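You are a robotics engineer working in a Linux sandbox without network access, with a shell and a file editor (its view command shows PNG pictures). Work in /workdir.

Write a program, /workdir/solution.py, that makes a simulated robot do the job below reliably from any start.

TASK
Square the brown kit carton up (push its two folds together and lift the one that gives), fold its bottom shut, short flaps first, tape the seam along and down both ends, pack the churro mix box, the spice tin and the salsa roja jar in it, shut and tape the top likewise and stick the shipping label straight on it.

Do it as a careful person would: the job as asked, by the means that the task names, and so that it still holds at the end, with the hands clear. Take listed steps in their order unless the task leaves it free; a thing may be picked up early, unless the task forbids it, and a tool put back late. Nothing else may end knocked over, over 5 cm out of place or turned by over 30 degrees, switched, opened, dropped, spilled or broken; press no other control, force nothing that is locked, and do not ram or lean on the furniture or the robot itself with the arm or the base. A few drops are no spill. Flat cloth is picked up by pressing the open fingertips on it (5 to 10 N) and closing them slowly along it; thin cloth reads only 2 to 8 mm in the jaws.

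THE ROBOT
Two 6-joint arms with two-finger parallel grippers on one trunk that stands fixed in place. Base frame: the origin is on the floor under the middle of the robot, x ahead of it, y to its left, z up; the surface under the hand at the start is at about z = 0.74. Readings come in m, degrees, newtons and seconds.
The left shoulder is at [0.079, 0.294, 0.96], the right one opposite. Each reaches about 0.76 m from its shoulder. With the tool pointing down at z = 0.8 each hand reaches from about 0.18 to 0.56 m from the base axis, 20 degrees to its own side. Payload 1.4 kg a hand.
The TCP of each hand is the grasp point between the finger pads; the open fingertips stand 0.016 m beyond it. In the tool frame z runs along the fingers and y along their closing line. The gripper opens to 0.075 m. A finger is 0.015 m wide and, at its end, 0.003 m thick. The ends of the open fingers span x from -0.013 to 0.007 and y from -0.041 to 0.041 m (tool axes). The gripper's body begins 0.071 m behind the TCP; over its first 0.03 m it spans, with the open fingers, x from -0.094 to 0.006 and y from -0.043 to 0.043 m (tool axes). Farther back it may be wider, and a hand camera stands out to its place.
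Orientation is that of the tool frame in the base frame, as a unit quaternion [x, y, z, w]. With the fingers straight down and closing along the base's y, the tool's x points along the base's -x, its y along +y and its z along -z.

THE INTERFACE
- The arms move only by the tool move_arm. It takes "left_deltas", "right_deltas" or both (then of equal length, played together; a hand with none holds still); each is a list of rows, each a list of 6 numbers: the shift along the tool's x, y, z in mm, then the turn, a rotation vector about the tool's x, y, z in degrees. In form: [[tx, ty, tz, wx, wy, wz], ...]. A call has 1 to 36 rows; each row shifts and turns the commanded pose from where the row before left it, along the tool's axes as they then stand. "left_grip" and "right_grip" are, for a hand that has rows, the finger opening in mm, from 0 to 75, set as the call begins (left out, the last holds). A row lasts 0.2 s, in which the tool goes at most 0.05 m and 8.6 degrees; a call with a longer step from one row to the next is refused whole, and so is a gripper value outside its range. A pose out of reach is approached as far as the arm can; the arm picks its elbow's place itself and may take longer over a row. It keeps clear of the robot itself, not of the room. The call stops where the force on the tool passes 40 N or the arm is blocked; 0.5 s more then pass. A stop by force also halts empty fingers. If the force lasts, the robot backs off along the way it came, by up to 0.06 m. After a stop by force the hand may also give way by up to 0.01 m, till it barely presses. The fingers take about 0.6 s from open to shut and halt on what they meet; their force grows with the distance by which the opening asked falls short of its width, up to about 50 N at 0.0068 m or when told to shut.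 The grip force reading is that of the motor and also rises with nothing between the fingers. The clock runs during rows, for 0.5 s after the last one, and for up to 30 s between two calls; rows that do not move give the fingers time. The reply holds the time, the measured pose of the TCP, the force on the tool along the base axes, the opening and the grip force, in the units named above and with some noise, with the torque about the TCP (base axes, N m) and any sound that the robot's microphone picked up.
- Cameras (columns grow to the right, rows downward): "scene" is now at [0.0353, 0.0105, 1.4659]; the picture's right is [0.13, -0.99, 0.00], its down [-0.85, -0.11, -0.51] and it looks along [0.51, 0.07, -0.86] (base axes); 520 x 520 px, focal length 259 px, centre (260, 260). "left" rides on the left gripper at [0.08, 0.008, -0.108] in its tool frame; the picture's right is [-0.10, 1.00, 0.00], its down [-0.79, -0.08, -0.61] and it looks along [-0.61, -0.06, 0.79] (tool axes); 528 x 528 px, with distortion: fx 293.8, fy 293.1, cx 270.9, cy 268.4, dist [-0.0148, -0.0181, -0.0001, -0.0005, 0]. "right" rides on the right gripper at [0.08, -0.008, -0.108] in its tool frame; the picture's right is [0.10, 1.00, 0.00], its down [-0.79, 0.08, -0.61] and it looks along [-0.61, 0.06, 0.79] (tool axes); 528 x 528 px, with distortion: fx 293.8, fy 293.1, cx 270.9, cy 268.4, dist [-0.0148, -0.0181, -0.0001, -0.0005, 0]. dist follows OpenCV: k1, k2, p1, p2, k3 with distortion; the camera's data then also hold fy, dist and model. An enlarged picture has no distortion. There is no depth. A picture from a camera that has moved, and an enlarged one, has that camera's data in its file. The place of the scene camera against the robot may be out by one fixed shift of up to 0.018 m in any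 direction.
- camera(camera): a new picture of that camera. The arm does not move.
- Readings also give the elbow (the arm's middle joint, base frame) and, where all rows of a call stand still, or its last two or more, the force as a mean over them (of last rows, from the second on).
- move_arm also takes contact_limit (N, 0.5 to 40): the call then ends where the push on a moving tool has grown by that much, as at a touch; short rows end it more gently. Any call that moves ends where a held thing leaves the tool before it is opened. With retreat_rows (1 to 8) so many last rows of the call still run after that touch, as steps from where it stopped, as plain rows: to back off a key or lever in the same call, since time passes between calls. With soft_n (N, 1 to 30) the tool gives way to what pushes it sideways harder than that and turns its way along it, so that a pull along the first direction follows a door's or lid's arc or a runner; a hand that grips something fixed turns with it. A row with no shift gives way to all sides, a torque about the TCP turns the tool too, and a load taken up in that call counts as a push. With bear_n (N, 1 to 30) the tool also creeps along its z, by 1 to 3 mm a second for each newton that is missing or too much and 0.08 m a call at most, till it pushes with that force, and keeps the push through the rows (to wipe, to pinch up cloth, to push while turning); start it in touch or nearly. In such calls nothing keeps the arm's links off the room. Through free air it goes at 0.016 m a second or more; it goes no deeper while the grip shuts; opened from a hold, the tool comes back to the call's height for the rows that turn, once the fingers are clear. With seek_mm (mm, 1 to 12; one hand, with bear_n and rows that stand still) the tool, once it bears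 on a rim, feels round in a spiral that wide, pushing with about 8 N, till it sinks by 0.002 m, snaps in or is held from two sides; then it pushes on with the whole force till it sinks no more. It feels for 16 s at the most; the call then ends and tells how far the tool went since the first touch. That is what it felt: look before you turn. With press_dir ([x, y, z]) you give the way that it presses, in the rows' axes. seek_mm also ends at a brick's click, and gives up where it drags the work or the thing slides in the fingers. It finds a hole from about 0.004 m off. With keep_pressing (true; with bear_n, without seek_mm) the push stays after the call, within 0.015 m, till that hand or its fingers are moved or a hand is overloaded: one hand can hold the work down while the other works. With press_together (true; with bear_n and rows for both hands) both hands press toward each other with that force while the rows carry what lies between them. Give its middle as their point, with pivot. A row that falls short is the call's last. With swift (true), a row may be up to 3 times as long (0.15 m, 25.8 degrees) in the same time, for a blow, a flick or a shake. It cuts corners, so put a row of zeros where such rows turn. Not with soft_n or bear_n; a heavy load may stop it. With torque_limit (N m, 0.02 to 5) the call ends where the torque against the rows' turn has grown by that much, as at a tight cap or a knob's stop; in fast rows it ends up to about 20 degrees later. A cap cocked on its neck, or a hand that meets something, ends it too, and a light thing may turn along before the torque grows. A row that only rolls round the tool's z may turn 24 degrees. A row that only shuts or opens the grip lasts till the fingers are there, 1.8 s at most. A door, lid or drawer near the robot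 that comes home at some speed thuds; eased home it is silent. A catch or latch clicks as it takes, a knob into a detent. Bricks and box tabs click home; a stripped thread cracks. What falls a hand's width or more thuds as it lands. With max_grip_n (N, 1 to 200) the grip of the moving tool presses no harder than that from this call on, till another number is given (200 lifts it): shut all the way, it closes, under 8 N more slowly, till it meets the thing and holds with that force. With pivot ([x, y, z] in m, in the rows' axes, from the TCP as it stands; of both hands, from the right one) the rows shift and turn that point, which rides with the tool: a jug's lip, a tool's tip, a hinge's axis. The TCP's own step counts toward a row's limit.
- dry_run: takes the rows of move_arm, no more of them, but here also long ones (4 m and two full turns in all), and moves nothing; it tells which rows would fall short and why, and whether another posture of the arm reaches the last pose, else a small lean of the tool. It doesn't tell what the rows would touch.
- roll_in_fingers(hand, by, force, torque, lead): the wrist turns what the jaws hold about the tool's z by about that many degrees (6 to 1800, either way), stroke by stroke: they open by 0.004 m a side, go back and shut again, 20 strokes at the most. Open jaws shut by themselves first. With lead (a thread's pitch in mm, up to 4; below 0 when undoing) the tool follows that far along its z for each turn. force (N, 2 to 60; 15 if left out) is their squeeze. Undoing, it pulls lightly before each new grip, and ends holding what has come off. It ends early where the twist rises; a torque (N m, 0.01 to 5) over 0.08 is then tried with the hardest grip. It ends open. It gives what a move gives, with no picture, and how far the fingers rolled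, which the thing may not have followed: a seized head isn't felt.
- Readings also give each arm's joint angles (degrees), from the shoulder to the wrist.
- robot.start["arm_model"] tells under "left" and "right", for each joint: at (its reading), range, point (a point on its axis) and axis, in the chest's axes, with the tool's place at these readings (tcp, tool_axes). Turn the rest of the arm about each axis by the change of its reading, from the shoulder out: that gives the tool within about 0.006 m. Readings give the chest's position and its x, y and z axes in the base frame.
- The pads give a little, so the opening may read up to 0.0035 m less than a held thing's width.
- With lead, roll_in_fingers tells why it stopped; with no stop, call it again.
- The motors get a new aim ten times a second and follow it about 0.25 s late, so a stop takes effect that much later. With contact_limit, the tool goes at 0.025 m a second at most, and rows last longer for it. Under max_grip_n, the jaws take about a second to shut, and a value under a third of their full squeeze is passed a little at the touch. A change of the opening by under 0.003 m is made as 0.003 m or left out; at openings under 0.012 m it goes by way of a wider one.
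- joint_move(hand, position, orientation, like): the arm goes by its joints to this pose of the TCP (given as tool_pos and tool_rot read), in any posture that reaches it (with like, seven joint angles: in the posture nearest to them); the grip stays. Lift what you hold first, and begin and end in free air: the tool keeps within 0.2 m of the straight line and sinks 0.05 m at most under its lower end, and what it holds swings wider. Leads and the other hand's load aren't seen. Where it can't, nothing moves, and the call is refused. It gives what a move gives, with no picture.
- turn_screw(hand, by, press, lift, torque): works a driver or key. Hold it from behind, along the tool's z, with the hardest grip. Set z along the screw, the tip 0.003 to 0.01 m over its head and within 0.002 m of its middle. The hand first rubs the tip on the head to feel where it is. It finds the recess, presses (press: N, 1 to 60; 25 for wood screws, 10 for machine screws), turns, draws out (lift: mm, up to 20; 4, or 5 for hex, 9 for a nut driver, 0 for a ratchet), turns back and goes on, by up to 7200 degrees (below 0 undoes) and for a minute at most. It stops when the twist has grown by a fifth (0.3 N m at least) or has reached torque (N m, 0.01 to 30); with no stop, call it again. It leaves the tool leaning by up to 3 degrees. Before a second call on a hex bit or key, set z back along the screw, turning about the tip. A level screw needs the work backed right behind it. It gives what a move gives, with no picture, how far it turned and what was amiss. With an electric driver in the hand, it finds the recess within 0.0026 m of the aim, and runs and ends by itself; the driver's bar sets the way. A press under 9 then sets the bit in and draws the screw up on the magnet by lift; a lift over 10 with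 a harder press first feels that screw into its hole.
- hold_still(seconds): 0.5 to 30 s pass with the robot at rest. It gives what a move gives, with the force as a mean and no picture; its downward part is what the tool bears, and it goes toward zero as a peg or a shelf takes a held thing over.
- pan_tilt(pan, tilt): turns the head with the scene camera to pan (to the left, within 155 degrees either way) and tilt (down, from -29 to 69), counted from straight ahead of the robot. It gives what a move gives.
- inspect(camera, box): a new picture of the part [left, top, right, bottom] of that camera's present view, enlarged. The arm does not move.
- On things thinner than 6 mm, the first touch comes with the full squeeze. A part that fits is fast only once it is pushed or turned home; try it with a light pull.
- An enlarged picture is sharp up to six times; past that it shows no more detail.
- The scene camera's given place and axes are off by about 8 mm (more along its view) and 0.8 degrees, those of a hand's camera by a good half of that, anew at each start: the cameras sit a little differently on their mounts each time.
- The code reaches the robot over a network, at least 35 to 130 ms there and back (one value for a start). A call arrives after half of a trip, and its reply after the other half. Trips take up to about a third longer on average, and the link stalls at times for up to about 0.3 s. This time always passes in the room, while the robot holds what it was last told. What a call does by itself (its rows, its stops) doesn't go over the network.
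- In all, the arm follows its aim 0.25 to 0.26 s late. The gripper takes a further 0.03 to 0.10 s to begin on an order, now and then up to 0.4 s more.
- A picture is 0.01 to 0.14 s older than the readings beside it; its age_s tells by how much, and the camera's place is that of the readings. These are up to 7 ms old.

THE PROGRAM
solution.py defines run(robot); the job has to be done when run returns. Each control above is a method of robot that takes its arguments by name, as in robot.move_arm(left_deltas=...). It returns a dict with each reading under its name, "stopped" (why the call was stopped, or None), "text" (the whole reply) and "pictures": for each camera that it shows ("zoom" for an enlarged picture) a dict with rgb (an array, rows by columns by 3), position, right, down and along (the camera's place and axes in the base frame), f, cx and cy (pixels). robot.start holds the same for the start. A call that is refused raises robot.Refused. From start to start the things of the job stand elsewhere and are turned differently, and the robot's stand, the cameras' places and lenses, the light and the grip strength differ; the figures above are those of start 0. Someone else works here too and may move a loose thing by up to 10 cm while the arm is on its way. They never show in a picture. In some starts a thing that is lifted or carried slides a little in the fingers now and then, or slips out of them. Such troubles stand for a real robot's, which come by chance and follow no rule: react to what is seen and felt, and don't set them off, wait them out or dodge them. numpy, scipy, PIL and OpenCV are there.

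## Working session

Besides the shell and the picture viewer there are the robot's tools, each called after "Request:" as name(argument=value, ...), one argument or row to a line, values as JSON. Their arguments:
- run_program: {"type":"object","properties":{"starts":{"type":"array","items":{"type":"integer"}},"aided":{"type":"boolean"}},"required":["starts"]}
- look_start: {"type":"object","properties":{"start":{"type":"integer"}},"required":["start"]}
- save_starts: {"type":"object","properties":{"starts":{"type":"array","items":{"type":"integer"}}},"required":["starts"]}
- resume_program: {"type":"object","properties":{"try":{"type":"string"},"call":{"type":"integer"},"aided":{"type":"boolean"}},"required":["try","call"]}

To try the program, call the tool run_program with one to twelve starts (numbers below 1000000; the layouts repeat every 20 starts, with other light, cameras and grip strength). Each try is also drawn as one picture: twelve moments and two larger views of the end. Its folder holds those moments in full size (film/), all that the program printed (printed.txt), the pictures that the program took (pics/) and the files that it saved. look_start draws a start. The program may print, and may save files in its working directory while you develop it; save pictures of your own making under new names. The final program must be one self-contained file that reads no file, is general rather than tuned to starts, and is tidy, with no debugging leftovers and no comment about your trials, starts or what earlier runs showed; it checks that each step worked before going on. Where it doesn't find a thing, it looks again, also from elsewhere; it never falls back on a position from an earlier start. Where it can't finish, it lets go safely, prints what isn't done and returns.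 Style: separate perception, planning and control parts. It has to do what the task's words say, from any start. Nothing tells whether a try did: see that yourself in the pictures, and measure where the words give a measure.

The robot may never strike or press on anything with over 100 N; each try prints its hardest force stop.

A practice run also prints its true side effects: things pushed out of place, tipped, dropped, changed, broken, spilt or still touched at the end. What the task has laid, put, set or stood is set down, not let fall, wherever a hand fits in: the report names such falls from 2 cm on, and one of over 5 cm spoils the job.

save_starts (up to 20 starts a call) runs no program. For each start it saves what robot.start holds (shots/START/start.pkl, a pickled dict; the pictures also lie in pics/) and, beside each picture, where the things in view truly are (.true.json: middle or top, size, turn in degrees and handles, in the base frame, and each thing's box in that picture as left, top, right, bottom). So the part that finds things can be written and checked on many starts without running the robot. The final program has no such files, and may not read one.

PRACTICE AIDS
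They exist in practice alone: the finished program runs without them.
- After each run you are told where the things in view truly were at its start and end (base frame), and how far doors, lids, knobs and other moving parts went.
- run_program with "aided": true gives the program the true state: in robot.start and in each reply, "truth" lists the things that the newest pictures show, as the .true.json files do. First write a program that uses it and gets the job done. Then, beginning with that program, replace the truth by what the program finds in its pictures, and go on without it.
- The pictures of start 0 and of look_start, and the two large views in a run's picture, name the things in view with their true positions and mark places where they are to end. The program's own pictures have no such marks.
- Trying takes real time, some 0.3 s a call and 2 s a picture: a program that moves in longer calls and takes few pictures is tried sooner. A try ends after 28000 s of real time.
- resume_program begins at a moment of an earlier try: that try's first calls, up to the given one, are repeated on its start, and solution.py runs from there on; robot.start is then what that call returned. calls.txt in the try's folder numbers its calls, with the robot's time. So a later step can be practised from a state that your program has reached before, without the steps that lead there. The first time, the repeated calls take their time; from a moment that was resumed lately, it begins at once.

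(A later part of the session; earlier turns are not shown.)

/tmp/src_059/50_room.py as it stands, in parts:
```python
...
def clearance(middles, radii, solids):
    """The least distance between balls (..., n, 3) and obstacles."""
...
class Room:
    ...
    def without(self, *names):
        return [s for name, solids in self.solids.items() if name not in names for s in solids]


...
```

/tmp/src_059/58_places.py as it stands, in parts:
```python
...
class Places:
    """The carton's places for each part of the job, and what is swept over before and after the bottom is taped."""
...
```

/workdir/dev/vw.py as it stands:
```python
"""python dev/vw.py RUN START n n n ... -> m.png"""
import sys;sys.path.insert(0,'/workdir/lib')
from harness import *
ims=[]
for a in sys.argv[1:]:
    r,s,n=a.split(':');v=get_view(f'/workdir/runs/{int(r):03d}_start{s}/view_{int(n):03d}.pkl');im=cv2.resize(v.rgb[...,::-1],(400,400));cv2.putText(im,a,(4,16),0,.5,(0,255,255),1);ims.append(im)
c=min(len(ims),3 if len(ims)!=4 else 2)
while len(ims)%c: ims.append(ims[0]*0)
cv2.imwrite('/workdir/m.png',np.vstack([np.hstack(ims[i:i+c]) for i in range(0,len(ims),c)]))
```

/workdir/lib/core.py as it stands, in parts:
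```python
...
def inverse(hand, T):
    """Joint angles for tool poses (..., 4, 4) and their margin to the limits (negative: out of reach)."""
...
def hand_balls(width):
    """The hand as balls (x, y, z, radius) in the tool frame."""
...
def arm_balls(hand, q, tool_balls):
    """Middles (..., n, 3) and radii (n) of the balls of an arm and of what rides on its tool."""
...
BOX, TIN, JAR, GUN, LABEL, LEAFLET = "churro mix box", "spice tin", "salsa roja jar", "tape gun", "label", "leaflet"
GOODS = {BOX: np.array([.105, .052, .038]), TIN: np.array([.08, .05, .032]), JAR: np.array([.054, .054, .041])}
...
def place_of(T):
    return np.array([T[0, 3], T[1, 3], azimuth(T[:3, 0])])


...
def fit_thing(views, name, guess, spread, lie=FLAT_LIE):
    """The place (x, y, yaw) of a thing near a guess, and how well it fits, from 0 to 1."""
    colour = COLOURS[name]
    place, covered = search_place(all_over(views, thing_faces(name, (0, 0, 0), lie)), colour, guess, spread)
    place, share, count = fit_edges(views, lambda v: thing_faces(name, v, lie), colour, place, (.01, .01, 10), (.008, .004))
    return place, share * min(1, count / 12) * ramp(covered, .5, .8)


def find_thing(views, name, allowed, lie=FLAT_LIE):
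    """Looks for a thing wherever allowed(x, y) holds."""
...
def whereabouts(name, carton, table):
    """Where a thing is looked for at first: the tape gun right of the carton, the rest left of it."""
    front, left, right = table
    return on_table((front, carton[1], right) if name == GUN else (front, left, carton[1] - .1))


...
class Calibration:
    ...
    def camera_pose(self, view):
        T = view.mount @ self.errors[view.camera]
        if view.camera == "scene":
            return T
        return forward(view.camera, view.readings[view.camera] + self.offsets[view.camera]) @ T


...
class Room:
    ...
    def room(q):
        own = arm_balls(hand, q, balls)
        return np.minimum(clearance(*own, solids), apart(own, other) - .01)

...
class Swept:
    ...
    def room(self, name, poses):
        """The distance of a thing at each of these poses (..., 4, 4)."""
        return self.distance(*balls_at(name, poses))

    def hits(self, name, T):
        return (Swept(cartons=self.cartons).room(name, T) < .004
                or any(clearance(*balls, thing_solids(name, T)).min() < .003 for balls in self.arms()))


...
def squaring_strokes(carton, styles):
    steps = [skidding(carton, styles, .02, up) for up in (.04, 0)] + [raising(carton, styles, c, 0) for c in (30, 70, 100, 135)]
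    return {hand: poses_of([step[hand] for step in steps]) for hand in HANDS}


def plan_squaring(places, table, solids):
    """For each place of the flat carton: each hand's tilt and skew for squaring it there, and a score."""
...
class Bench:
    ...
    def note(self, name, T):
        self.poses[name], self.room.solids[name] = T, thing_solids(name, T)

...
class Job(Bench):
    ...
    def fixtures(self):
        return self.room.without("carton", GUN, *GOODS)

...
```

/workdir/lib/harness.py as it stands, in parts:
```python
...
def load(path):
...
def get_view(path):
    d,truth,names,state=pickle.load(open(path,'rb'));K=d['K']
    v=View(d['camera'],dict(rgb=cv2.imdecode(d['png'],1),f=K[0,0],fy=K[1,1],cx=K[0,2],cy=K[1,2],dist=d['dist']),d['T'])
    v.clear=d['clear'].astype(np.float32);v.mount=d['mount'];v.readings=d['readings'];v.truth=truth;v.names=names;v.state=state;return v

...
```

```bash
cd /workdir && grep -nE "confirm|FAIL|DONE|see " runs/059_start23/log.txt | cut -c1-150 | sed -n '6,24p'; grep -E "slide_flat" runs/059_start23/trace.txt | grep -v rest | cut -c1-150 | head -9; python - <<'E'
import sys;sys.path.insert(0,'lib')
from harness import *
job=pickle.load(open('runs/059_start23/ck_0.pkl','rb'))[0]
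p=Places(job.carton,job.table,job.fixtures(),job.room.solids[GUN]);print(p.squaring,p.squaring_score,job.table)
for pl in ([.371,-.102,-85],[.378,-.105,-85],p.squaring): print(plan_squaring([np.array(pl)],job.table,job.fixtures())[0][1])
E
cat src/58_places.py | sed -n 1,60p
```

```text
6:[21 20s] DONE 0 finding the things
7:[24 56s]  confirm churr False [385 63 -128] [49 -88 -1]
8:[28 60s]  confirm churr found [332 143 -129] [-4 -8 -2]
9:[30 64s]  confirm churr True [328 146 -129] [-8 -5 -2]
10:[39 75s]  confirm churr True [319 272 -119] [-9 -4 -0]
11:[41 81s]  confirm spice True [263 33 11] [-7 -5 0]
12:[50 93s]  confirm spice True [459 313 -0] [-7 -4 -1]
13:[53 99s]  see slide_flat/expect_carton 0.83 lying [375 -149 -62] c2 [0 0 0 0] err [-9 -6 -1] c2 [0 - 0 0]
14:[56 107s]  see square_up/slide_flat 0.77 lying [377 -120 -81] c2 [0 0 0 0] err [-8 -6 -1] c2 [0 - 0 0]
15:[58 112s]  see slide_flat/expect_carton 0.82 lying [377 -121 -81] c2 [0 0 0 0] err [-8 -7 -1] c2 [0 - 0 0]
16:[61 119s]  see square_up/slide_flat 0.82 lying [374 -114 -85] c2 [0 0 0 0] err [-8 -7 -1] c2 [0 - 0 0]
17:[64 124s]  see slide_flat/expect_carton 0.71 lying [374 -114 -85] c2 [0 0 0 0] err [-8 -7 -1] c2 [0 - 0 0]
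18:[67 131s]  see square_up/slide_flat 0.80 lying [372 -113 -85] c2 [0 0 0 0] err [-8 -6 -0] c2 [0 - 0 0]
19:[69 134s]  see slide_flat/expect_carton 0.73 lying [372 -113 -85] c2 [0 0 0 0] err [-8 -6 -0] c2 [0 - 0 0]
20:[72 141s]  see square_up/slide_flat 0.79 lying [372 -113 -85] c2 [0 0 0 0] err [-8 -6 -1] c2 [0 - 0 0]
21:[72 141s] FAIL _run_module_as_main/_run_code/whole/square_up the flat carton does not come to its place
22:[74 142s]  see whole/recover 0.78 lying [372 -113 -85] c2 [0 0 0 0] err [-8 -6 -1] c2 [0 - 0 0]
23:[76 147s]  see slide_flat/expect_carton 0.73 lying [372 -113 -85] c2 [0 0 0 0] err [-8 -6 -1] c2 [0 - 0 0]
24:[79 153s]  see square_up/slide_flat 0.80 lying [372 -113 -85] c2 [0 0 0 0] err [-8 -7 -1] c2 [0 - 0 0]
51 96s slide_flat/travel/grip L lag[-1 1 1] F[-1 -1 0] w0 R lag[1 1 -1] F[-0 0 -0] w0 | [384 -143 742] -61 0 c2 [0 - 0 0]  
52 99s square_up/slide_flat/travel L lag[0 2 2] F[7 2 -0] w0 R lag[-0 1 2] F[-2 -3 1] w0 | [384 -143 742] -61 0 c2 [0 - 0 0]  
54 104s square_up/slide_flat/stroke L lag[-2 -1 -4] F[5 0 -1] w0 R lag[-1 -0 -2] F[1 1 -1] w0 | [385 -114 742] -80 0 c2 [0 - 0 0]  
57 112s square_up/slide_flat/travel L lag[-1 0 4] F[-5 -3 1] w0 R lag[-0 1 1] F[1 0 0] w0 | [385 -114 742] -80 0 c2 [0 - 0 0]  
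59 116s square_up/slide_flat/stroke L lag[-1 -0 -3] F[-2 -1 -0] w0 R lag[-0 -1 -3] F[0 -1 -1] w0 | [382 -107 742] -84 0 c2 [0 - 0 0]  
62 121s slide_flat/travel/grip R lag[-1 0 -1] F[-0 -0 -1] w75 | [382 -107 742] -84 0 c2 [0 - 0 0]  
63 124s square_up/slide_flat/travel R lag[-1 1 1] F[-2 3 -1] w75 | [382 -107 742] -84 0 c2 [0 - 0 0]  
65 127s square_up/slide_flat/stroke R lag[-0 -2 -3] F[-1 3 -1] w75 | [380 -107 742] -85 0 c2 [0 - 0 0]  
68 134s square_up/slide_flat/travel R lag[-1 -0 -0] F[2 -4 -0] w75 | [380 -107 742] -85 0 c2 [0 - 0 0]  
[  0.37  -0.11 -88.  ] 1.6798114543109781 (np.float64(0.20000000000000004), np.float64(0.3500000000000012), np.float64(-0.8899999999999999))


# ======================================================================================
# Planning: where on the table each part of the job is done
# ======================================================================================

DRIFT = np.array([-.003, .018, -1])  # of the carton's place as it is squared


def plan_with(plan, *arguments, solids, gun):
    """A plan that keeps off the gun if it can."""
    result, score = plan(*arguments, solids + gun)
    return result if score > .1 else plan(*arguments, solids)[0]


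def standing_sweep(lying, goal, solids, gun):
    hand, poses = plan_with(plan_standing, lying, goal, solids=solids, gun=gun)
    return Swept([(hand, poses, LEADING_GAP)], [lying, goal, lying.but(place=goal.place)])


def laying_sweep(start, lying, solids, gun):
    poses, lengthwise, width = plan_with(plan_turning, start, lying, -90, solids=solids, gun=gun)
    return Swept([(hand, [shifted(T, -SIDE[hand] * off * along) for T, along in zip(poses[hand], lengthwise) for off in (0, .03)],
                   width * (hand == LEFT)) for hand in HANDS], [start, lying])


class Places:
    """The carton's places for each part of the job, and what is swept over before and after the bottom is taped."""

    def __init__(self, flat, table, solids, gun):
        front, self.flat = table[0], flat.place
        self.taping = np.array([max(.445, front + .105), -.14, -88])
        self.labelling = [self.taping, self.taping + [0, -.05, 20], self.taping + [0, -.075, 3], self.taping + [0, .065, 3]]
        packings = [Carton((x, y, -90), ON_BOTTOM) for y in (-.035, -.06, -.01) for x in {max(x, front + .1) for x in (.4, .37)}]
        self.packing = max(packings, key=lambda carton: 5 * roominess(carton) + carton.place[0] / 100
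                           + min(clearance(surface_points(carton.faces()), 0, solids[1:]), .055)).place
        self.folding = [self.taping, self.taping + [-.01, .005, 3], *(np.array([self.packing[0], y, yaw]) for y, yaw in ((-.1, -80), (-.1, -70), (-.16, -75)))]

        def turning_over(place):
            lying = Carton(place, short=90, long=90)
            scores = plan_turning(lying.but(stance=ON_FLAPS), lying, -90, solids)[1], self.upright(lying, solids)[1]
            return min(*scores, .4) - 3 * lying.off(self.taping)

        shifts = [(0, 0, 0), (0, -.015, -5), (0, .015, -1), (0, -.05, -5), (-.03, -.05, -7), (-.03, -.08, -11), (0, -.085, -9)]
        self.turning = max((np.maximum(self.taping + shift, [front + .1, -1, -180]) for shift in shifts), key=turning_over)

        def ranked(places, obstacles, cost):
            plans = [(score - 1.5 * flat.off(place) - .1 * (flat.off(place) > 0) - cost(place), np.array(place), styles, score)
                     for place, (styles, score) in zip(places, plan_squaring(places, table, obstacles))]
            return sorted(plans, key=lambda plan: -plan[0])

        def unwieldy(place):
            return -np.mean([np.clip(self.upright(Carton(place + DRIFT + shift), solids)[1], -1.5, .5) for shift in (0, [-.012, 0, 4])])

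        def cramped(place):
            return 12 * max(.425 - place[0] + .0045 * (place[2] + 95), 0) + 4 * max(place[1] + .08, 0)

        grid = itertools.product(np.arange(.37, .51, .03), np.arange(-.23, .02, .03), (-108, -102, -95, -88))
        best = ranked([flat.place, *grid], solids, cramped)[:16]
        costs = {tuple(plan[1]): unwieldy(plan[1]) for plan in best}Traceback (most recent call last):
  File "<stdin>", line 5, in <module>
TypeError: 'generator' object is not subscriptable
```

```bash
cd /workdir && ls runs/059_start20/view_0[0-3]* | sed 's/.*view_//' | tr '\n' ' '; python dev/vw.py 59:20:11 59:20:12 59:20:15 59:20:20 59:20:24 59:20:30; cat src/40_calibration.py | sed -n 40,114p; sed -n 60,85p src/58_places.py
```

```text
002.pkl 003.pkl 004.pkl 011.pkl 012.pkl 013.pkl 017.pkl 018.pkl 021.pkl 022.pkl 024.pkl 025.pkl 027.pkl 028.pkl 030.pkl 031.pkl 034.pkl     for finger in (-1, 1):
        guess = view.project(apply(view.T @ inv(view.mount), SEEN_TIP * [1, finger, 1]))
        u, v = guess.astype(int) - half
        crops = np.array([w.rgb[v:v + 2 * half, u:u + 2 * half, 0] for w in views], np.float32)
        crops /= np.median(crops[:, :half // 2], axis=(1, 2))[:, None, None]
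        crop = cv2.resize(np.percentile(crops, 65, axis=0), None, fx=zoom, fy=zoom, interpolation=cv2.INTER_CUBIC)
        level = (np.percentile(crop, 4) + np.median(crop[:half * zoom // 2])) / 2
        _, labels, stats, _ = cv2.connectedComponentsWithStats((crop < level).astype(np.uint8))
        rows, columns = np.nonzero(labels == 1 + stats[1:, cv2.CC_STAT_AREA].argmax())
        tips.append([u + (columns[rows <= rows.min() + zoom].mean() + .5) / zoom, v + rows.min() / zoom])
    return np.array(tips)


def align_view(view, place):
    """Turns and shifts a view until the flat carton at this place lies on its image."""
    def outline(margin):
        corners = np.array([(-.11 - margin, -.124 - margin, .009), (.258 + margin, -.124 - margin, .009),
                            (.258 + margin, .124 + margin, .009), (-.11 - margin, .124 + margin, .009)])
        ring = np.concatenate([np.linspace(corners[k - 1], corners[k], 12) for k in range(4)])
        return apply(planar(*place, TABLE), ring)

    points = np.concatenate([outline(m) for m in (-.005, -.015, -.035, .005, .015, .035)])
    signs = np.repeat([1, -1], len(points) // 2)
    eye, random = view.T[:3, 3], np.random.default_rng(0)
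    best, spread = np.zeros(3), 8.
    for _ in range(5):
        turns = np.vstack([best, best + random.uniform(-spread, spread, (300, 3))])
        paint, clear = view.look("card", points + np.cross(np.radians(turns)[:, None], points - eye))
        best, spread = turns[((paint - .5) * clear * signs).sum(1).argmax()], spread * .4
    view.T = pose(eye, turn(-best) @ view.T[:3, :3])


def calibrate(views, carton, things):
    """Fits joint offsets, camera poses and the places of all things to the edges in all views."""
    names = list(things)
    models = [(flat_carton_faces, "card")] + [(lambda v, n=n: thing_faces(n, v), COLOURS[n]) for n in names]
    start = np.r_[np.zeros(30), carton, np.ravel([things[n] for n in names])]
    spread = np.r_[Calibration.SPREAD, [.05, .05, 10] * len(models)]
    by_hand = {hand: [view for view in views if view.camera == hand] for hand in HANDS}
    tips = {hand: find_fingertips(by_hand[hand]) for hand in HANDS}
    for view in by_hand[LEFT] + by_hand[RIGHT]:
        align_view(view, carton)

    def set_views(values):
        calibration = Calibration(values[:30])
        for view in views:
            view.T = calibration.camera_pose(view)
        return calibration, [model(place) for (model, _), place in zip(models, values[30:].reshape(-1, 3))]

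    def misfit(values):
        calibration, faces = set_views(values)
        off = []
        for hand, (view, *_) in by_hand.items():
            tool = view.T @ inv(view.mount @ calibration.errors[hand])
            off.append(view.project(apply(tool, SEEN_TIP * [[1, -1, 1], [1, 1, 1]])) - tips[hand])
        return np.concatenate([e.misfit(faces[k]) for k, e in edges]), np.ravel(off)

    def cost(values):
        on_edges, on_tips = misfit(values)
        return np.r_[.15 * softened(on_edges, soft), softened(on_tips, 4), (values - start) / spread]

    values = start.copy()
    for stage, (reach, soft) in enumerate(((.014, 8), (.01, 4), (.014, 6), (.007, 2), (.004, 1.2))):
        places, count = values[30:].reshape(-1, 3), 1 if stage < 2 else len(models)
        if stage == 2:
            for k, name in enumerate(names, 1):
                places[k] = fit_thing(views, name, places[k], (.04, .04, 10))[0]
        edges = [(k, Edges(view, model(places[k]), colour, reach))
                 for k, (model, colour) in enumerate(models[:count]) for view in views]
        edges = [(k, e) for k, e in edges if len(e.found) > 5]
        values = least_squares(cost, values, x_scale=spread, max_nfev=5).x
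        calibration, _ = set_views(values)
    places = values[30:].reshape(-1, 3)
    share = np.mean(np.abs(misfit(values)[0]) < 2)
    return calibration, places[0], dict(zip(names, places[1:])), share
        costs = {tuple(plan[1]): unwieldy(plan[1]) for plan in best}
        plans = ranked(list(costs), solids, lambda place: costs[place] + .4) + ranked(list(costs), solids + gun, costs.get)
        rank, self.squaring, styles, self.squaring_score = max(plans, key=lambda plan: plan[0])
        if rank < -3:
            raise Failure("there is no place to square the carton")
        self.early = Swept([(hand, poses, 0) for hand, poses in squaring_strokes(flat.but(place=self.squaring), styles).items()],
                           [flat.but(place=place) for place in sliding_way(flat, self.squaring, solids)])
        lying = Carton(self.squaring + DRIFT)
        self.early += standing_sweep(lying, self.upright(lying, solids)[0], solids, gun) + Swept(cartons=[Carton(self.taping, ON_FLAPS)])
        self.late = self.turning_over_sweep(solids, [])

    def upright(self, lying, solids):
        """Where best to stand the lying carton on its far end, and the score for that."""
        others = [(self.packing[0], y, yaw) for y, yaw in ((-.1, -80), (-.04, -78), (-.1, -70), (-.16, -75), (-.05, -68))]
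        plans = []
        for place in [self.taping if lying.loose else self.packing, *others]:
            goal = Carton(place, ON_FLAPS if lying.loose else ON_BOTTOM)
            plans.append((goal, plan_standing(lying, goal, solids)[1] - .15 * bool(plans)))
            if plans[-1][1] > .55:
                break
        return max(plans, key=lambda plan: plan[1])

    def turning_over_sweep(self, solids, gun):
        lying = Carton(self.turning, short=90, long=90)
        return (laying_sweep(lying.but(stance=ON_FLAPS), lying, solids, gun) + standing_sweep(lying, self.upright(lying, solids)[0], solids, gun)
                + Swept(cartons=[Carton(self.packing, ON_BOTTOM)]))Traceback (most recent call last):
  File "/workdir/dev/vw.py", line 6, in <module>
    r,s,n=a.split(':');v=get_view(f'/workdir/runs/{int(r):03d}_start{s}/view_{int(n):03d}.pkl');im=cv2.resize(v.rgb[...,::-1],(400,400));cv2.putText(im,a,(4,16),0,.5,(0,255,255),1);ims.append(im)
                         ~~~~~~~~^^^^^^^^^^^^^^^^^^^^^^^^^^^^^^^^^^^^^^^^^^^^^^^^^^^^^^^^^^^^^^
  File "/workdir/lib/harness.py", line 140, in get_view
    d,truth,names,state=pickle.load(open(path,'rb'));K=d['K']
                                    ~~~~^^^^^^^^^^^
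FileNotFoundError: [Errno 2] No such file or directory: '/workdir/runs/059_start20/view_015.pkl'
```

View /workdir/m.png

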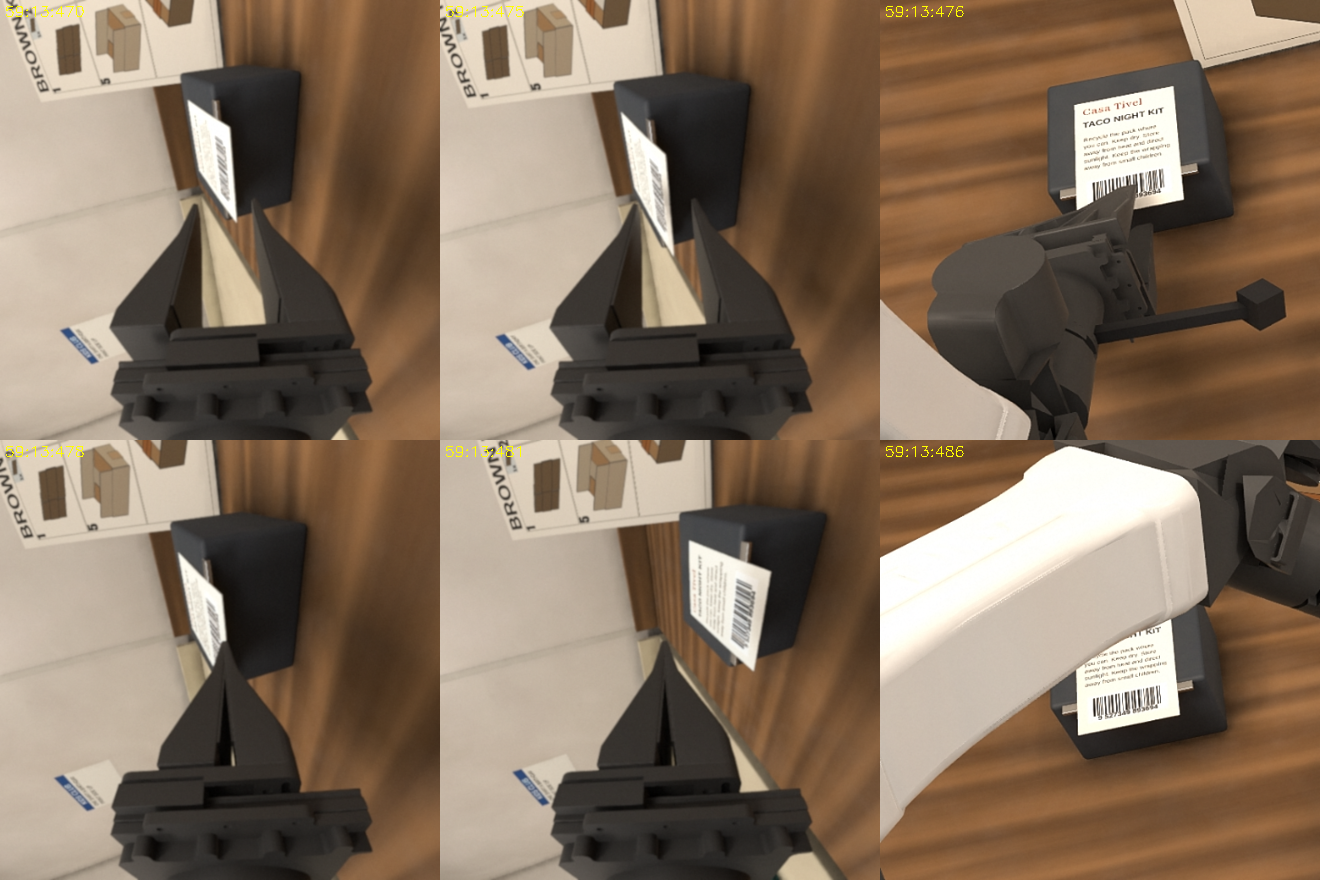

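```bash
cd /workdir && python dev/vw.py 59:20:11 59:20:12 59:20:17 59:20:21 59:20:24 59:20:30; ./tt 059 20 1 9 | cut -c1-100; sed -n 1,12p runs/059_start20/calls.txt | cut -c1-200
```

```text
1 attempt/survey/travel L lag[-2 0 -4] F[-1 -0 0] w75 R lag[-2 -1 -2] F[0 -1 1] w75 | [371 -80 742] 
5 attempt/survey/travel L lag[43 67 1] F[1 -0 0] w75 R lag[-1 -15 6] F[0 -0 1] w75 | [371 -80 742] -
8 back_off/relax L lag[0 0 -1] F[0 -0 -0] w75 R lag[-3 -15 5] F[2 -2 -1] w75 | [371 -80 742] -73 0 c
9 let_go/rest/travel L lag[-1 -1 1] F[-1 -2 -1] w75 R lag[-1 0 -0] F[-1 1 -2] w75 | [371 -80 742] -7
1 2.2 s move_arm
2 2.3 s inspect
3 2.5 s inspect
4 2.6 s inspect
5 9.0 s move_arm
6 9.9 s joint_move
7 11.6 s move_arm
8 15.3 s move_arm
9 16.3 s move_arm
10 16.4 s inspect
11 16.5 s inspect
12 16.6 s inspect
```

View /workdir/m.png

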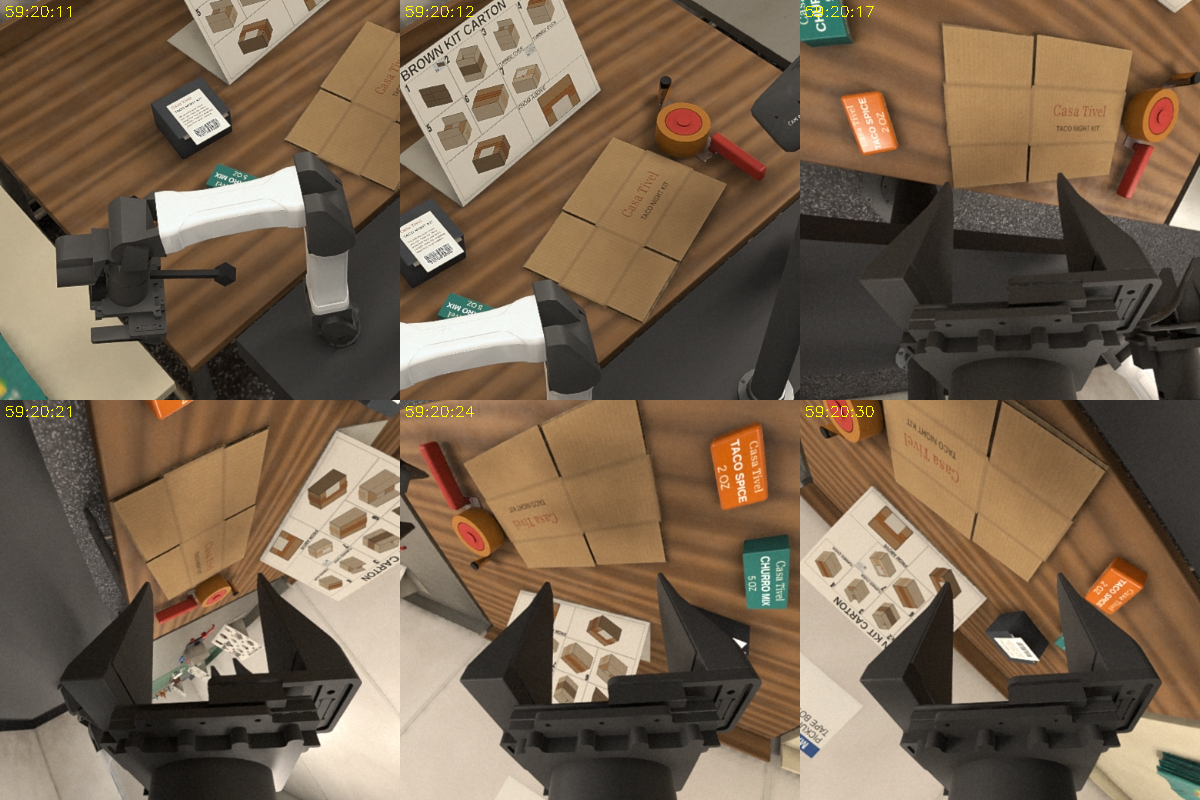

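```bash
cd /workdir && python - <<'E'
import sys;sys.path.insert(0,'lib')
from harness import *
for f in sorted(glob.glob('runs/05[79]_start*/ck_0.pkl')):
    job=pickle.load(open(f,'rb'))[0];print(f[5:16],np.round(job.table,3),np.round(job.rig.scene['position'],2),end=' | ')
print()
job=pickle.load(open('runs/059_start23/ck_0.pkl','rb'))[0]
for pl in ([.372,-.113,-85],[.37,-.11,-88],[.372,-.113,-87],[.38,-.11,-85],[.39,-.11,-85],[.4,-.11,-88]): print(pl,list(plan_squaring([np.array(pl)],job.table,job.fixtures()))[0][1])
job=pickle.load(open('runs/059_start20/ck_0.pkl','rb'))[0]
vs=[get_view(f'runs/059_start20/view_{n:03d}.pkl') for n in (11,12,13,17,18,21,22,24,25,27,28,30,31)]
for v in vs: v.T=job.rig.calibration.camera_pose(v)
for n in (TIN,JAR):
    print(n,find_thing(vs,n,whereabouts(n,job.carton.place,job.table)),find_thing(vs,n,lambda x,y:y>0),fit_thing(vs,n,(.3,.125,25),(.02,.02,10)),fit_thing(vs,n,(.5,.385,-100),(.02,.02,10)))
E
grep -n "def plan_squaring" -A32 src/54_carton.py
```

```text
057_start1/ [ 0.25  0.41 -0.83] [ 0.04 -0.02  1.47] | 057_start10 [ 0.195  0.44  -0.76 ] [ 0.04 -0.02  1.47] | 057_start13 [ 0.255  0.44  -0.755] [ 0.04 -0.02  1.47] | 057_start14 [ 0.295  0.355 -0.84 ] [-0.66  0.67  2.2 ] | 057_start16 [ 0.355  0.445 -0.75 ] [ 0.04 -0.02  1.47] | 057_start17 [ 0.305  0.49  -0.705] [ 0.04 -0.02  1.47] | 057_start2/ [ 0.3   0.35 -0.85] [ 0.04 -0.02  1.47] | 057_start4/ [ 0.205  0.495 -0.695] [ 0.04 -0.02  1.47] | 057_start5/ [ 0.365  0.305 -0.905] [0.18 0.88 2.14] | 057_start6/ [ 0.36   0.355 -0.875] [-0.13  0.85  2.14] | 057_start8/ [ 0.26   0.245 -0.955] [ 0.04 -0.02  1.47] | 057_start9/ [ 0.255  0.345 -0.85 ] [ 0.04 -0.02  1.47] | 059_start10 [ 0.195  0.44  -0.765] [ 0.04 -0.02  1.47] | 059_start13 [ 0.255  0.44  -0.755] [ 0.04 -0.02  1.47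] | 059_start14 [ 0.295  0.355 -0.84 ] [-0.66  0.67  2.2 ] | 059_start16 [ 0.355  0.45  -0.75 ] [ 0.04 -0.02  1.47] | 059_start20 [ 0.22  0.49 -0.71] [-0.38  0.78  2.3 ] | 059_start23 [ 0.2   0.35 -0.89] [ 0.04 -0.02  1.47] | 059_start27 [ 0.25  0.45 -0.75] [ 0.04 -0.02  1.47] | 059_start31 [ 0.295  0.285 -0.91 ] [ 0.04 -0.02  1.47] | 059_start5/ [ 0.365  0.305 -0.905] [0.18 0.88 2.14] | 059_start6/ [ 0.36   0.355 -0.875] [-0.13  0.85  2.14] | 059_start8/ [ 0.26   0.245 -0.955] [ 0.04 -0.02  1.47] | 059_start9/ [ 0.255  0.345 -0.85 ] [ 0.04 -0.02  1.47] | 
[0.372, -0.113, -85] 1.6798114543110003
[0.37, -0.11, -88] 1.809811454310978
[0.372, -0.113, -87] 1.809811454310978
[0.38, -0.11, -85] 1.6798114543110225
[0.39, -0.11, -85] 1.2019834213690839
[0.4, -0.11, -88] 0.9040057677781554
spice tin (array([   0.506,    0.382, -103.576]), np.float64(1.0)) (array([   0.506,    0.382, -103.576]), np.float64(1.0)) (array([ 0.309,  0.125, 24.375]), np.float64(0.6065573770491803)) (array([   0.507,    0.383, -103.8  ]), np.float64(1.0))
salsa roja jar (array([  0.502,   0.366, -91.852]), np.float64(0.9354838709677419)) (array([  0.502,   0.366, -91.852]), np.float64(0.9354838709677419)) (array([ 0.321,  0.129, 18.118]), np.float64(0.25)) (array([  0.502,   0.366, -99.112]), np.float64(0.9117647058823529))
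44:def plan_squaring(places, table, solids):
45-    """For each place of the flat carton: each hand's tilt and skew for squaring it there, and a score."""
46-    styles = {LEFT: [(tilt, skew) for tilt in (0, 10, 20) for skew in (-15, 0, 15)], RIGHT: [(0, skew) for skew in (-25, -12, 0)]}
47-    origin = Carton((0, 0, 0), corner=FLAT)
48-    strokes = {hand: np.array([squaring_strokes(origin, dict.fromkeys(HANDS, style))[hand] for style in styles[hand]])
49-               for hand in HANDS}
50-    dislikes = {hand: np.abs(np.array(styles[hand]) - [10 * (hand == LEFT), 0]).sum(1) / 100 for hand in HANDS}
51-    outline = edge_points(origin.faces())
52-    for place in places:
53-        T = planar(*place, 0)
54-        room = clearance(apply(T, outline), 0, solids[1:])
55-        if min(apply(T, [[-.14, 0, 0], [.29, 0, 0]])[:, 0]) < table[0] + .04 or room < .001:
56-            yield None, -9
57-        else:
58-            scores = {hand: graded(merit(hand, T @ strokes[hand], hand_balls(0), solids, .005), dislikes[hand]) for hand in HANDS}
59-            yield ({hand: styles[hand][scores[hand].argmax()] for hand in HANDS},
60-                   sum(score.max() for score in scores.values()) - 40 * max(.016 - room, 0))
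61-
62-
63-def attitudes(directions, rolls=range(0, 360, 30)):
64-    return np.array([frame(z, Z + .01 * Y) @ rot(Z, roll) for z in directions for roll in rolls])
65-
66-
67-def cone(axis, angles):
68-    """Directions at these angles from an axis."""
69-    axes = frame(axis, np.array([.3, .5, .8]))
70-    return [axes @ (sin(a) * heading(b) + cos(a) * Z) for a in angles for b in np.arange(0, 360, min(360, 15 / (sin(a) + .01)))]
71-
72-
73-def touching(hand, strokes, boards, solids, width=0., spare=0.):
74-    """The merit of strokes (n, steps, 4, 4) in which only the tips may touch each step's boards, or come within the spare distance."""
75-    balls = hand_balls(width)
76-    merits = merit(hand, strokes, balls, solids, .012)
```

```bash
cd /workdir && python - <<'E'
import sys;sys.path.insert(0,'lib')
from harness import *
job=pickle.load(open('runs/059_start23/ck_0.pkl','rb'))[0]
v=get_view('runs/059_start23/view_074.pkl');c,poses=v.state
for n,T in poses.items(): job.note(n,T);print(n,place_of(T))
print(list(job.room.solids))
for ex in [(),(GUN,),(BOX,),(TIN,),(JAR,)]: print(ex,list(plan_squaring([c.place],job.table,job.room.without('carton',*ex)))[0])
p=Places(job.carton,job.table,job.fixtures(),job.room.solids[GUN])
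for n in GOODS: print(n,p.early.room(n,job.poses[n]))
print(p.early.hits(GUN,job.poses[GUN]))
styles=list(plan_squaring([c.place],job.table,job.fixtures()))[0][0]
for hand,poses in squaring_strokes(c,styles).items():
    b=arm_balls(hand,inverse(hand,np.array(poses))[0],hand_balls(0))
    print(hand,{n:round(float(clearance(*b,job.room.solids[n]).min()),3) for n in job.room.solids})
E
grep -n "def merit" -A22 src/50_room.py; grep -n "def graded" -A6 src/*.py
```

```text
churro mix box [   0.319    0.272 -119.269]
spice tin [ 0.459  0.313 -0.174]
salsa roja jar [  0.423   0.22  -91.649]
tape gun [  0.351  -0.602 -13.553]
label [  0.527   0.071 -70.778]
['table', 'robot', 'leaflet', 'carton', 'churro mix box', 'spice tin', 'salsa roja jar', 'tape gun', 'label', 'feeder']
() ({'left': (10, 0), 'right': (0, -25)}, np.float64(-8.070188545689044))
('tape gun',) ({'left': (10, 0), 'right': (0, -25)}, np.float64(1.679811454310956))
('churro mix box',) ({'left': (10, 0), 'right': (0, -25)}, np.float64(-8.070188545689044))
('spice tin',) ({'left': (10, 0), 'right': (0, -25)}, np.float64(-8.070188545689044))
('salsa roja jar',) ({'left': (10, 0), 'right': (0, -25)}, np.float64(-8.070188545689044))
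churro mix box 0.092968994140625
spice tin 0.15786047542095183
salsa roja jar 0.03942249399423599
False
left {'table': 0.005, 'robot': 0.041, 'leaflet': 0.278, 'carton': 0.024, 'churro mix box': 0.057, 'spice tin': 0.111, 'salsa roja jar': 0.029, 'tape gun': 0.55, 'label': 0.02, 'feeder': 0.035}
right {'table': 0.009, 'robot': 0.04, 'leaflet': 0.184, 'carton': -0.005, 'churro mix box': 0.341, 'spice tin': 0.414, 'salsa roja jar': 0.319, 'tape gun': -0.001, 'label': 0.178, 'feeder': 0.189}
103:def merit(hand, strokes, balls, solids, enough=.02):
104-    """For strokes (n, steps, 4, 4): positive where all steps are in reach and clear, 1 where they amply are."""
105-    strokes = np.asarray(strokes)
106-    result = np.minimum((inverse(hand, strokes)[1].min(-1) - 3) / 12, 1)
107-    for part in np.array_split(np.flatnonzero(result > 0), 1 + len(result) * strokes.shape[1] // 2000):
108-        if len(part):
109-            result[part] = np.minimum(result[part], ease(hand, strokes[part], balls, solids)[1].min(-1) / enough)
110-    return result
111-
112-
113-def joint_line(hand, a, b, step=.02):
114-    """Joint angles from a to b, so close that no part of the arm jumps farther than the step."""
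115-    travel = np.radians(np.abs(b - a)) @ [.5, .5, .4, .28, .22, .14]
116-    return np.linspace(a, b, 2 + int(travel / step))
117-
118-
119-def find_route(hand, start, goal, balls, solids, other, known=(), ample=.025):
120-    """Joint waypoints from start to goal that keep clear of the obstacles and of the other arm's balls; known ones are tried too."""
121-    def room(q):
122-        own = arm_balls(hand, q, balls)
123-        return np.minimum(clearance(*own, solids), apart(own, other) - .01)
124-
125-    ends = np.array([start, goal])
src/54_carton.py:101:def graded(merits, dislikes):
src/54_carton.py-102-    return np.where(merits > 0, merits - dislikes, -9)
src/54_carton.py-103-
src/54_carton.py-104-
src/54_carton.py-105-def pick(strokes, merits, dislikes):
src/54_carton.py-106-    scores = graded(merits, dislikes)
src/54_carton.py-107-    return strokes[scores.argmax()], scores.max()
```

```bash
cd /workdir && grep -nE "bear|sight|FAIL|see " runs/059_start10/log.txt | cut -c1-160 | tail -42 | awk 'NR>8' | cut -d: -f2- | sed 's/  */ /g'
```

```text
[488 813s] FAIL whole/seal/shut_long_flaps/expect_carton the carton is not where it was
[493 820s] see whole/recover 0.66 on its sh [466 -133 -94] c86 [90 90 0 0] err [-11 -4 -3] c87 [-1 85 0 93]
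[495 830s] see shut_long_flaps/expect_carton 0.46 on its sh [467 -134 -93] c87 [90 90 0 0] err [-10 -5 -2] c87 [-1 85 0 93]
[534 868s] FAIL _run_code/whole/seal/shut_long_flaps the long flaps do not lie flat
[541 878s] see whole/recover 0.57 on its sh [449 -138 -97] c87 [90 90 50 50] err [-14 -3 -2] c87 [53 89 50 93]
[544 889s] see shut_long_flaps/expect_carton 0.64 on its sh [448 -138 -97] c87 [90 90 50 50] err [-14 -3 -2] c87 [53 89 50 93]
[554 899s] see seal/shut_long_flaps 0.44 on its sh [449 -138 -97] c88 [90 90 50 50] err [-14 -4 -2] c87 [90 91 50 93]
[568 916s] see seal/measure_for_taping 0.37 on its sh [449 -138 -97] c87 [90 90 90 90] err [-13 -4 -2] c87 [90 90 90 93]
[570 919s] see seal/measure_for_taping 0.41 on its sh [449 -138 -97] c87 [90 90 90 90] err [-13 -4 -2] c87 [90 90 90 93]
[573 923s] see seal/measure_for_taping 0.50 on its sh [451 -137 -96] c87 [90 90 90 90] err [-11 -3 -1] c87 [90 90 90 93]
[580 936s] sight [] 0 at [99 1 53] true [107 6 48] box[11 3 1] F [0 -2 0] e [2 -0 2]
[583 940s] bear [-98 100 2] -3 at [106 5 16] true [108 12 14] box[11 0 1] F [-2 2 -5] e [3 1 -1]
[586 944s] bear [-185 112 2] 4 at [126 10 -36] true [127 19 -42] box[11 0 1] F [-1 -2 1] e [6 2 -2]
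[588 946s] bear [-185 112] 3 at [125 8 -35] true [126 18 -41] box[11 0 1] F [-7 1 -2] e [9 2 -2]
[589 948s] bear [-145 112 6] 1 at [126 6 -1] true [127 15 -5] box[11 0 1] F [-6 -2 0] e [9 2 -2]
[592 951s] bear [-185 112 2] -2 at [126 10 -36] true [128 19 -41] box[11 0 1] F [-3 1 -2] e [8 2 -2]
[594 953s] bear [-185 112] 2 at [126 8 -37] true [127 16 -42] box[11 0 1] F [-6 -0 -1] e [10 2 -2]
[595 954s] bear [-145 112 7] 0 at [126 7 -1] true [127 14 -5] box[11 0 1] F [-6 -3 1] e [10 2 -2]
[598 957s] bear [-185 112 2] -3 at [126 -2 -36] true [129 7 -40] box[11 0 1] F [-3 -1 -1] e [8 2 -2]
[600 959s] bear [-185 112] 2 RIP at [126 -5 -38] true [128 5 -41] box[11 0 1] F [-6 -0 -1] e [9 2 -2]
[601 960s] bear [-145 112 7] 0 RIP at [126 -8 -1] true [128 -1 -5] box[11 0 1] F [-8 2 -2] e [9 2 -2]
[603 964s] bear [-98 100 2] -1 RIP at [103 -13 16] true [100 -6 16] box[11 0 1] F [-2 3 -5] e [9 2 -2]
[605 966s] bear [-98 100] 2 at [104 -14 16] true [101 -6 15] box[11 0 1] F [-1 2 -8] e [9 2 -1]
[606 968s] bear [-60 95 6] 2 RIP at [74 -13 16] true [75 -3 14] box[11 1 1] F [-2 1 -8] e [9 2 1]
[607 969s] bear [-20 92 6] 0 RIP at [17 -14 16] true [18 -5 13] box[11 1 1] F [-2 1 -7] e [9 2 1]
[611 976s] bear [18 68 6] 4 RIP at [-24 -10 15] true [-24 -0 13] box[11 1 1] F [-1 -3 -4] e [9 2 6]
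[612 978s] bear [55 40 6] 5 RIP at [-61 -4 15] true [-65 6 13] box[11 1 1] F [-1 -2 -5] e [11 3 12]
[613 980s] bear [92 6 6] 4 RIP at [-93 -1 15] true [-103 13 12] box[11 1 1] F [-1 -2 -6] e [11 3 19]
[622 995s] bear [145 18 2] 13 RIP at [-125 -12 9] true [-123 -3 1] box[10 2 0] F [0 -1 -2] e [-1 2 19]
[626 997s] bear [145 18 2] 3 RIP at [-125 -7 10] true [-121 4 2] box[10 2 0] F [2 -1 -2] e [-3 2 19]
[630 999s] bear [145 18] 31 at [-123 -20 18] true [-89 -9 10] box[10 2 0] F [-1 -2 -2] e [-32 1 19]
[632 1000s] FAIL lay/roll/wrapd/bear the roller has run off the carton
[649 1034s] see whole/recover 0.62 on its sh [447 -139 -98] c87 [90 90 90 90] err [-15 -5 -2] c88 [90 90 90 93]
[649 1034s] FAIL seal/shift/turn/planned no way to turn the carton
```

```bash
cd /workdir && grep -n "^BEND\|BRINK *=\|BRINK," src/54_carton.py | head -3; for f in runs/05[79]_start*/log.txt; do grep -E "bear \[(145 [0-9-]+|1[5-9][0-9] [0-9-]+ 6)\]" $f | sed -E 's/.*bear \[([0-9]+) ([0-9-]+).*\] (-?[0-9]+ (RIP)?) +at (\[[^]]*\]) true (\[[^]]*\]).*/\1@\2 \3 \5 \6/' | tr '\n' '|' | sed "s#^#${f:5:11} #"; echo; done | grep -v '^$'
```

```text
404:BEND = np.pi / 2 * ROLLER_RADIUS  # the roller's way round an edge
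405:BRINK, TAIL = END + BEND + .012, END + BEND + .052  # where the tape is pressed on a wall, from above down
407:TAPE_WAY = [[(-TAIL, FIRST_WALL), (-BRINK, FIRST_WALL)], [(-END + .016, 100), (-.06, 95), (-.02, 92)],
057_start1/ 145@2 1  [-126 -0 -9] [-128 9 -14]|185@2 0 RIP [-126 0 -36] [-127 8 -40]|145@10 4  [-125 -1 -9] [-126 5 -16]|185@10 0 RIP [-126 -0 -40] [-126 7 -47]|
057_start13 145@2 1  [-126 -1 -8] [-126 4 -14]|185@2 0 RIP [-126 2 -41] [-126 8 -47]|
057_start17 145@2 1  [-126 -0 -6] [-125 1 -13]|185@2 -1 RIP [-126 0 -38] [-127 4 -43]|145@10 2  [-126 -3 -6] [-126 4 -15]|185@10 0 RIP [-126 -1 -41] [-125 6 -49]|
057_start2/ 145@2 1  [-126 -3 -3] [-122 -13 -8]|185@2 1 RIP [-126 -3 -39] [-118 -14 -44]|145@10 1  [-126 -16 -4] [-119 -17 -13]|185@10 -0 RIP [-126 -15 -42] [-118 -15 -49]|
057_start4/ 145@2 1  [-126 -0 -5] [-124 1 -11]|185@2 0 RIP [-126 2 -40] [-124 3 -46]|145@10 5 RIP [-125 -3 -5] [-122 -4 -14]|185@10 1 RIP [-126 -1 -36] [-123 1 -44]|
057_start6/ 145@2 1  [-126 -3 -5] [-125 -5 -12]|185@2 -0 RIP [-126 -1 -36] [-126 -4 -40]|
057_start9/ 145@2 1  [-126 -4 -4] [-127 -1 -11]|185@2 -0 RIP [-126 -3 -40] [-126 -3 -44]|145@10 2  [-126 -3 -8] [-126 1 -18]|185@10 -0 RIP [-126 -5 -42] [-126 -1 -52]|
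059_start10 145@2 2  [-126 5 0] [-125 15 -7]|185@2 0 RIP [-126 7 -29] [-125 14 -34]|145@18 31  [-123 -20 18] [-89 -9 10]|
059_start13 145@2 2  [-126 -3 -8] [-125 4 -14]|185@2 0 RIP [-126 -0 -40] [-127 5 -44]|145@10 3  [-125 -4 -7] [-124 4 -17]|185@10 0 RIP [-126 -1 -37] [-124 8 -44]|
059_start14 145@2 1  [-126 -3 -8] [-124 -3 -12]|185@2 -0 RIP [-126 -2 -41] [-124 -2 -47]|145@10 2  [-125 -3 -6] [-123 -5 -16]|185@10 1 RIP [-126 0 -42] [-122 1 -50]|
059_start16 145@2 1  [-126 -3 -8] [-127 -1 -15]|185@2 -1 RIP [-126 -0 -39] [-126 1 -44]|145@2 1  [-126 -2 -6] [-126 5 -15]|185@2 -1 RIP [-126 -2 -37] [-127 6 -44]|
059_start20 145@2 1  [-126 -2 -8] [-130 4 -14]|185@2 -0 RIP [-126 -2 -38] [-129 5 -45]|
059_start27 145@2 1  [-126 -2 -7] [-126 -10 -14]|185@2 -1 RIP [-126 -2 -40] [-127 -8 -46]|145@10 3  [-125 -6 -6] [-122 -11 -14]|185@10 1 RIP [-126 -5 -37] [-121 -10 -49]|
059_start5/ 145@2 1  [-126 -5 -6] [-125 -17 -11]|185@2 -1 RIP [-126 -5 -39] [-125 -18 -45]|145@2 1  [-126 -2 -6] [-124 -12 -16]|185@2 -0 RIP [-126 -1 -42] [-124 -11 -50]|
059_start8/ 145@2 1  [-126 -1 -8] [-128 2 -13]|185@2 -0 RIP [-126 -1 -37] [-127 3 -42]|145@10 1  [-126 -3 -5] [-126 2 -13]|185@10 0 RIP [-126 -2 -39] [-127 6 -45]|
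059_start9/ 145@2 1  [-126 -1 -6] [-125 1 -13]|185@2 -0 RIP [-126 -1 -39] [-126 2 -45]|145@10 8  [-125 -4 -4] [-113 -4 -14]|185@10 4 RIP [-125 -1 -37] [-106 -2 -45]|
```

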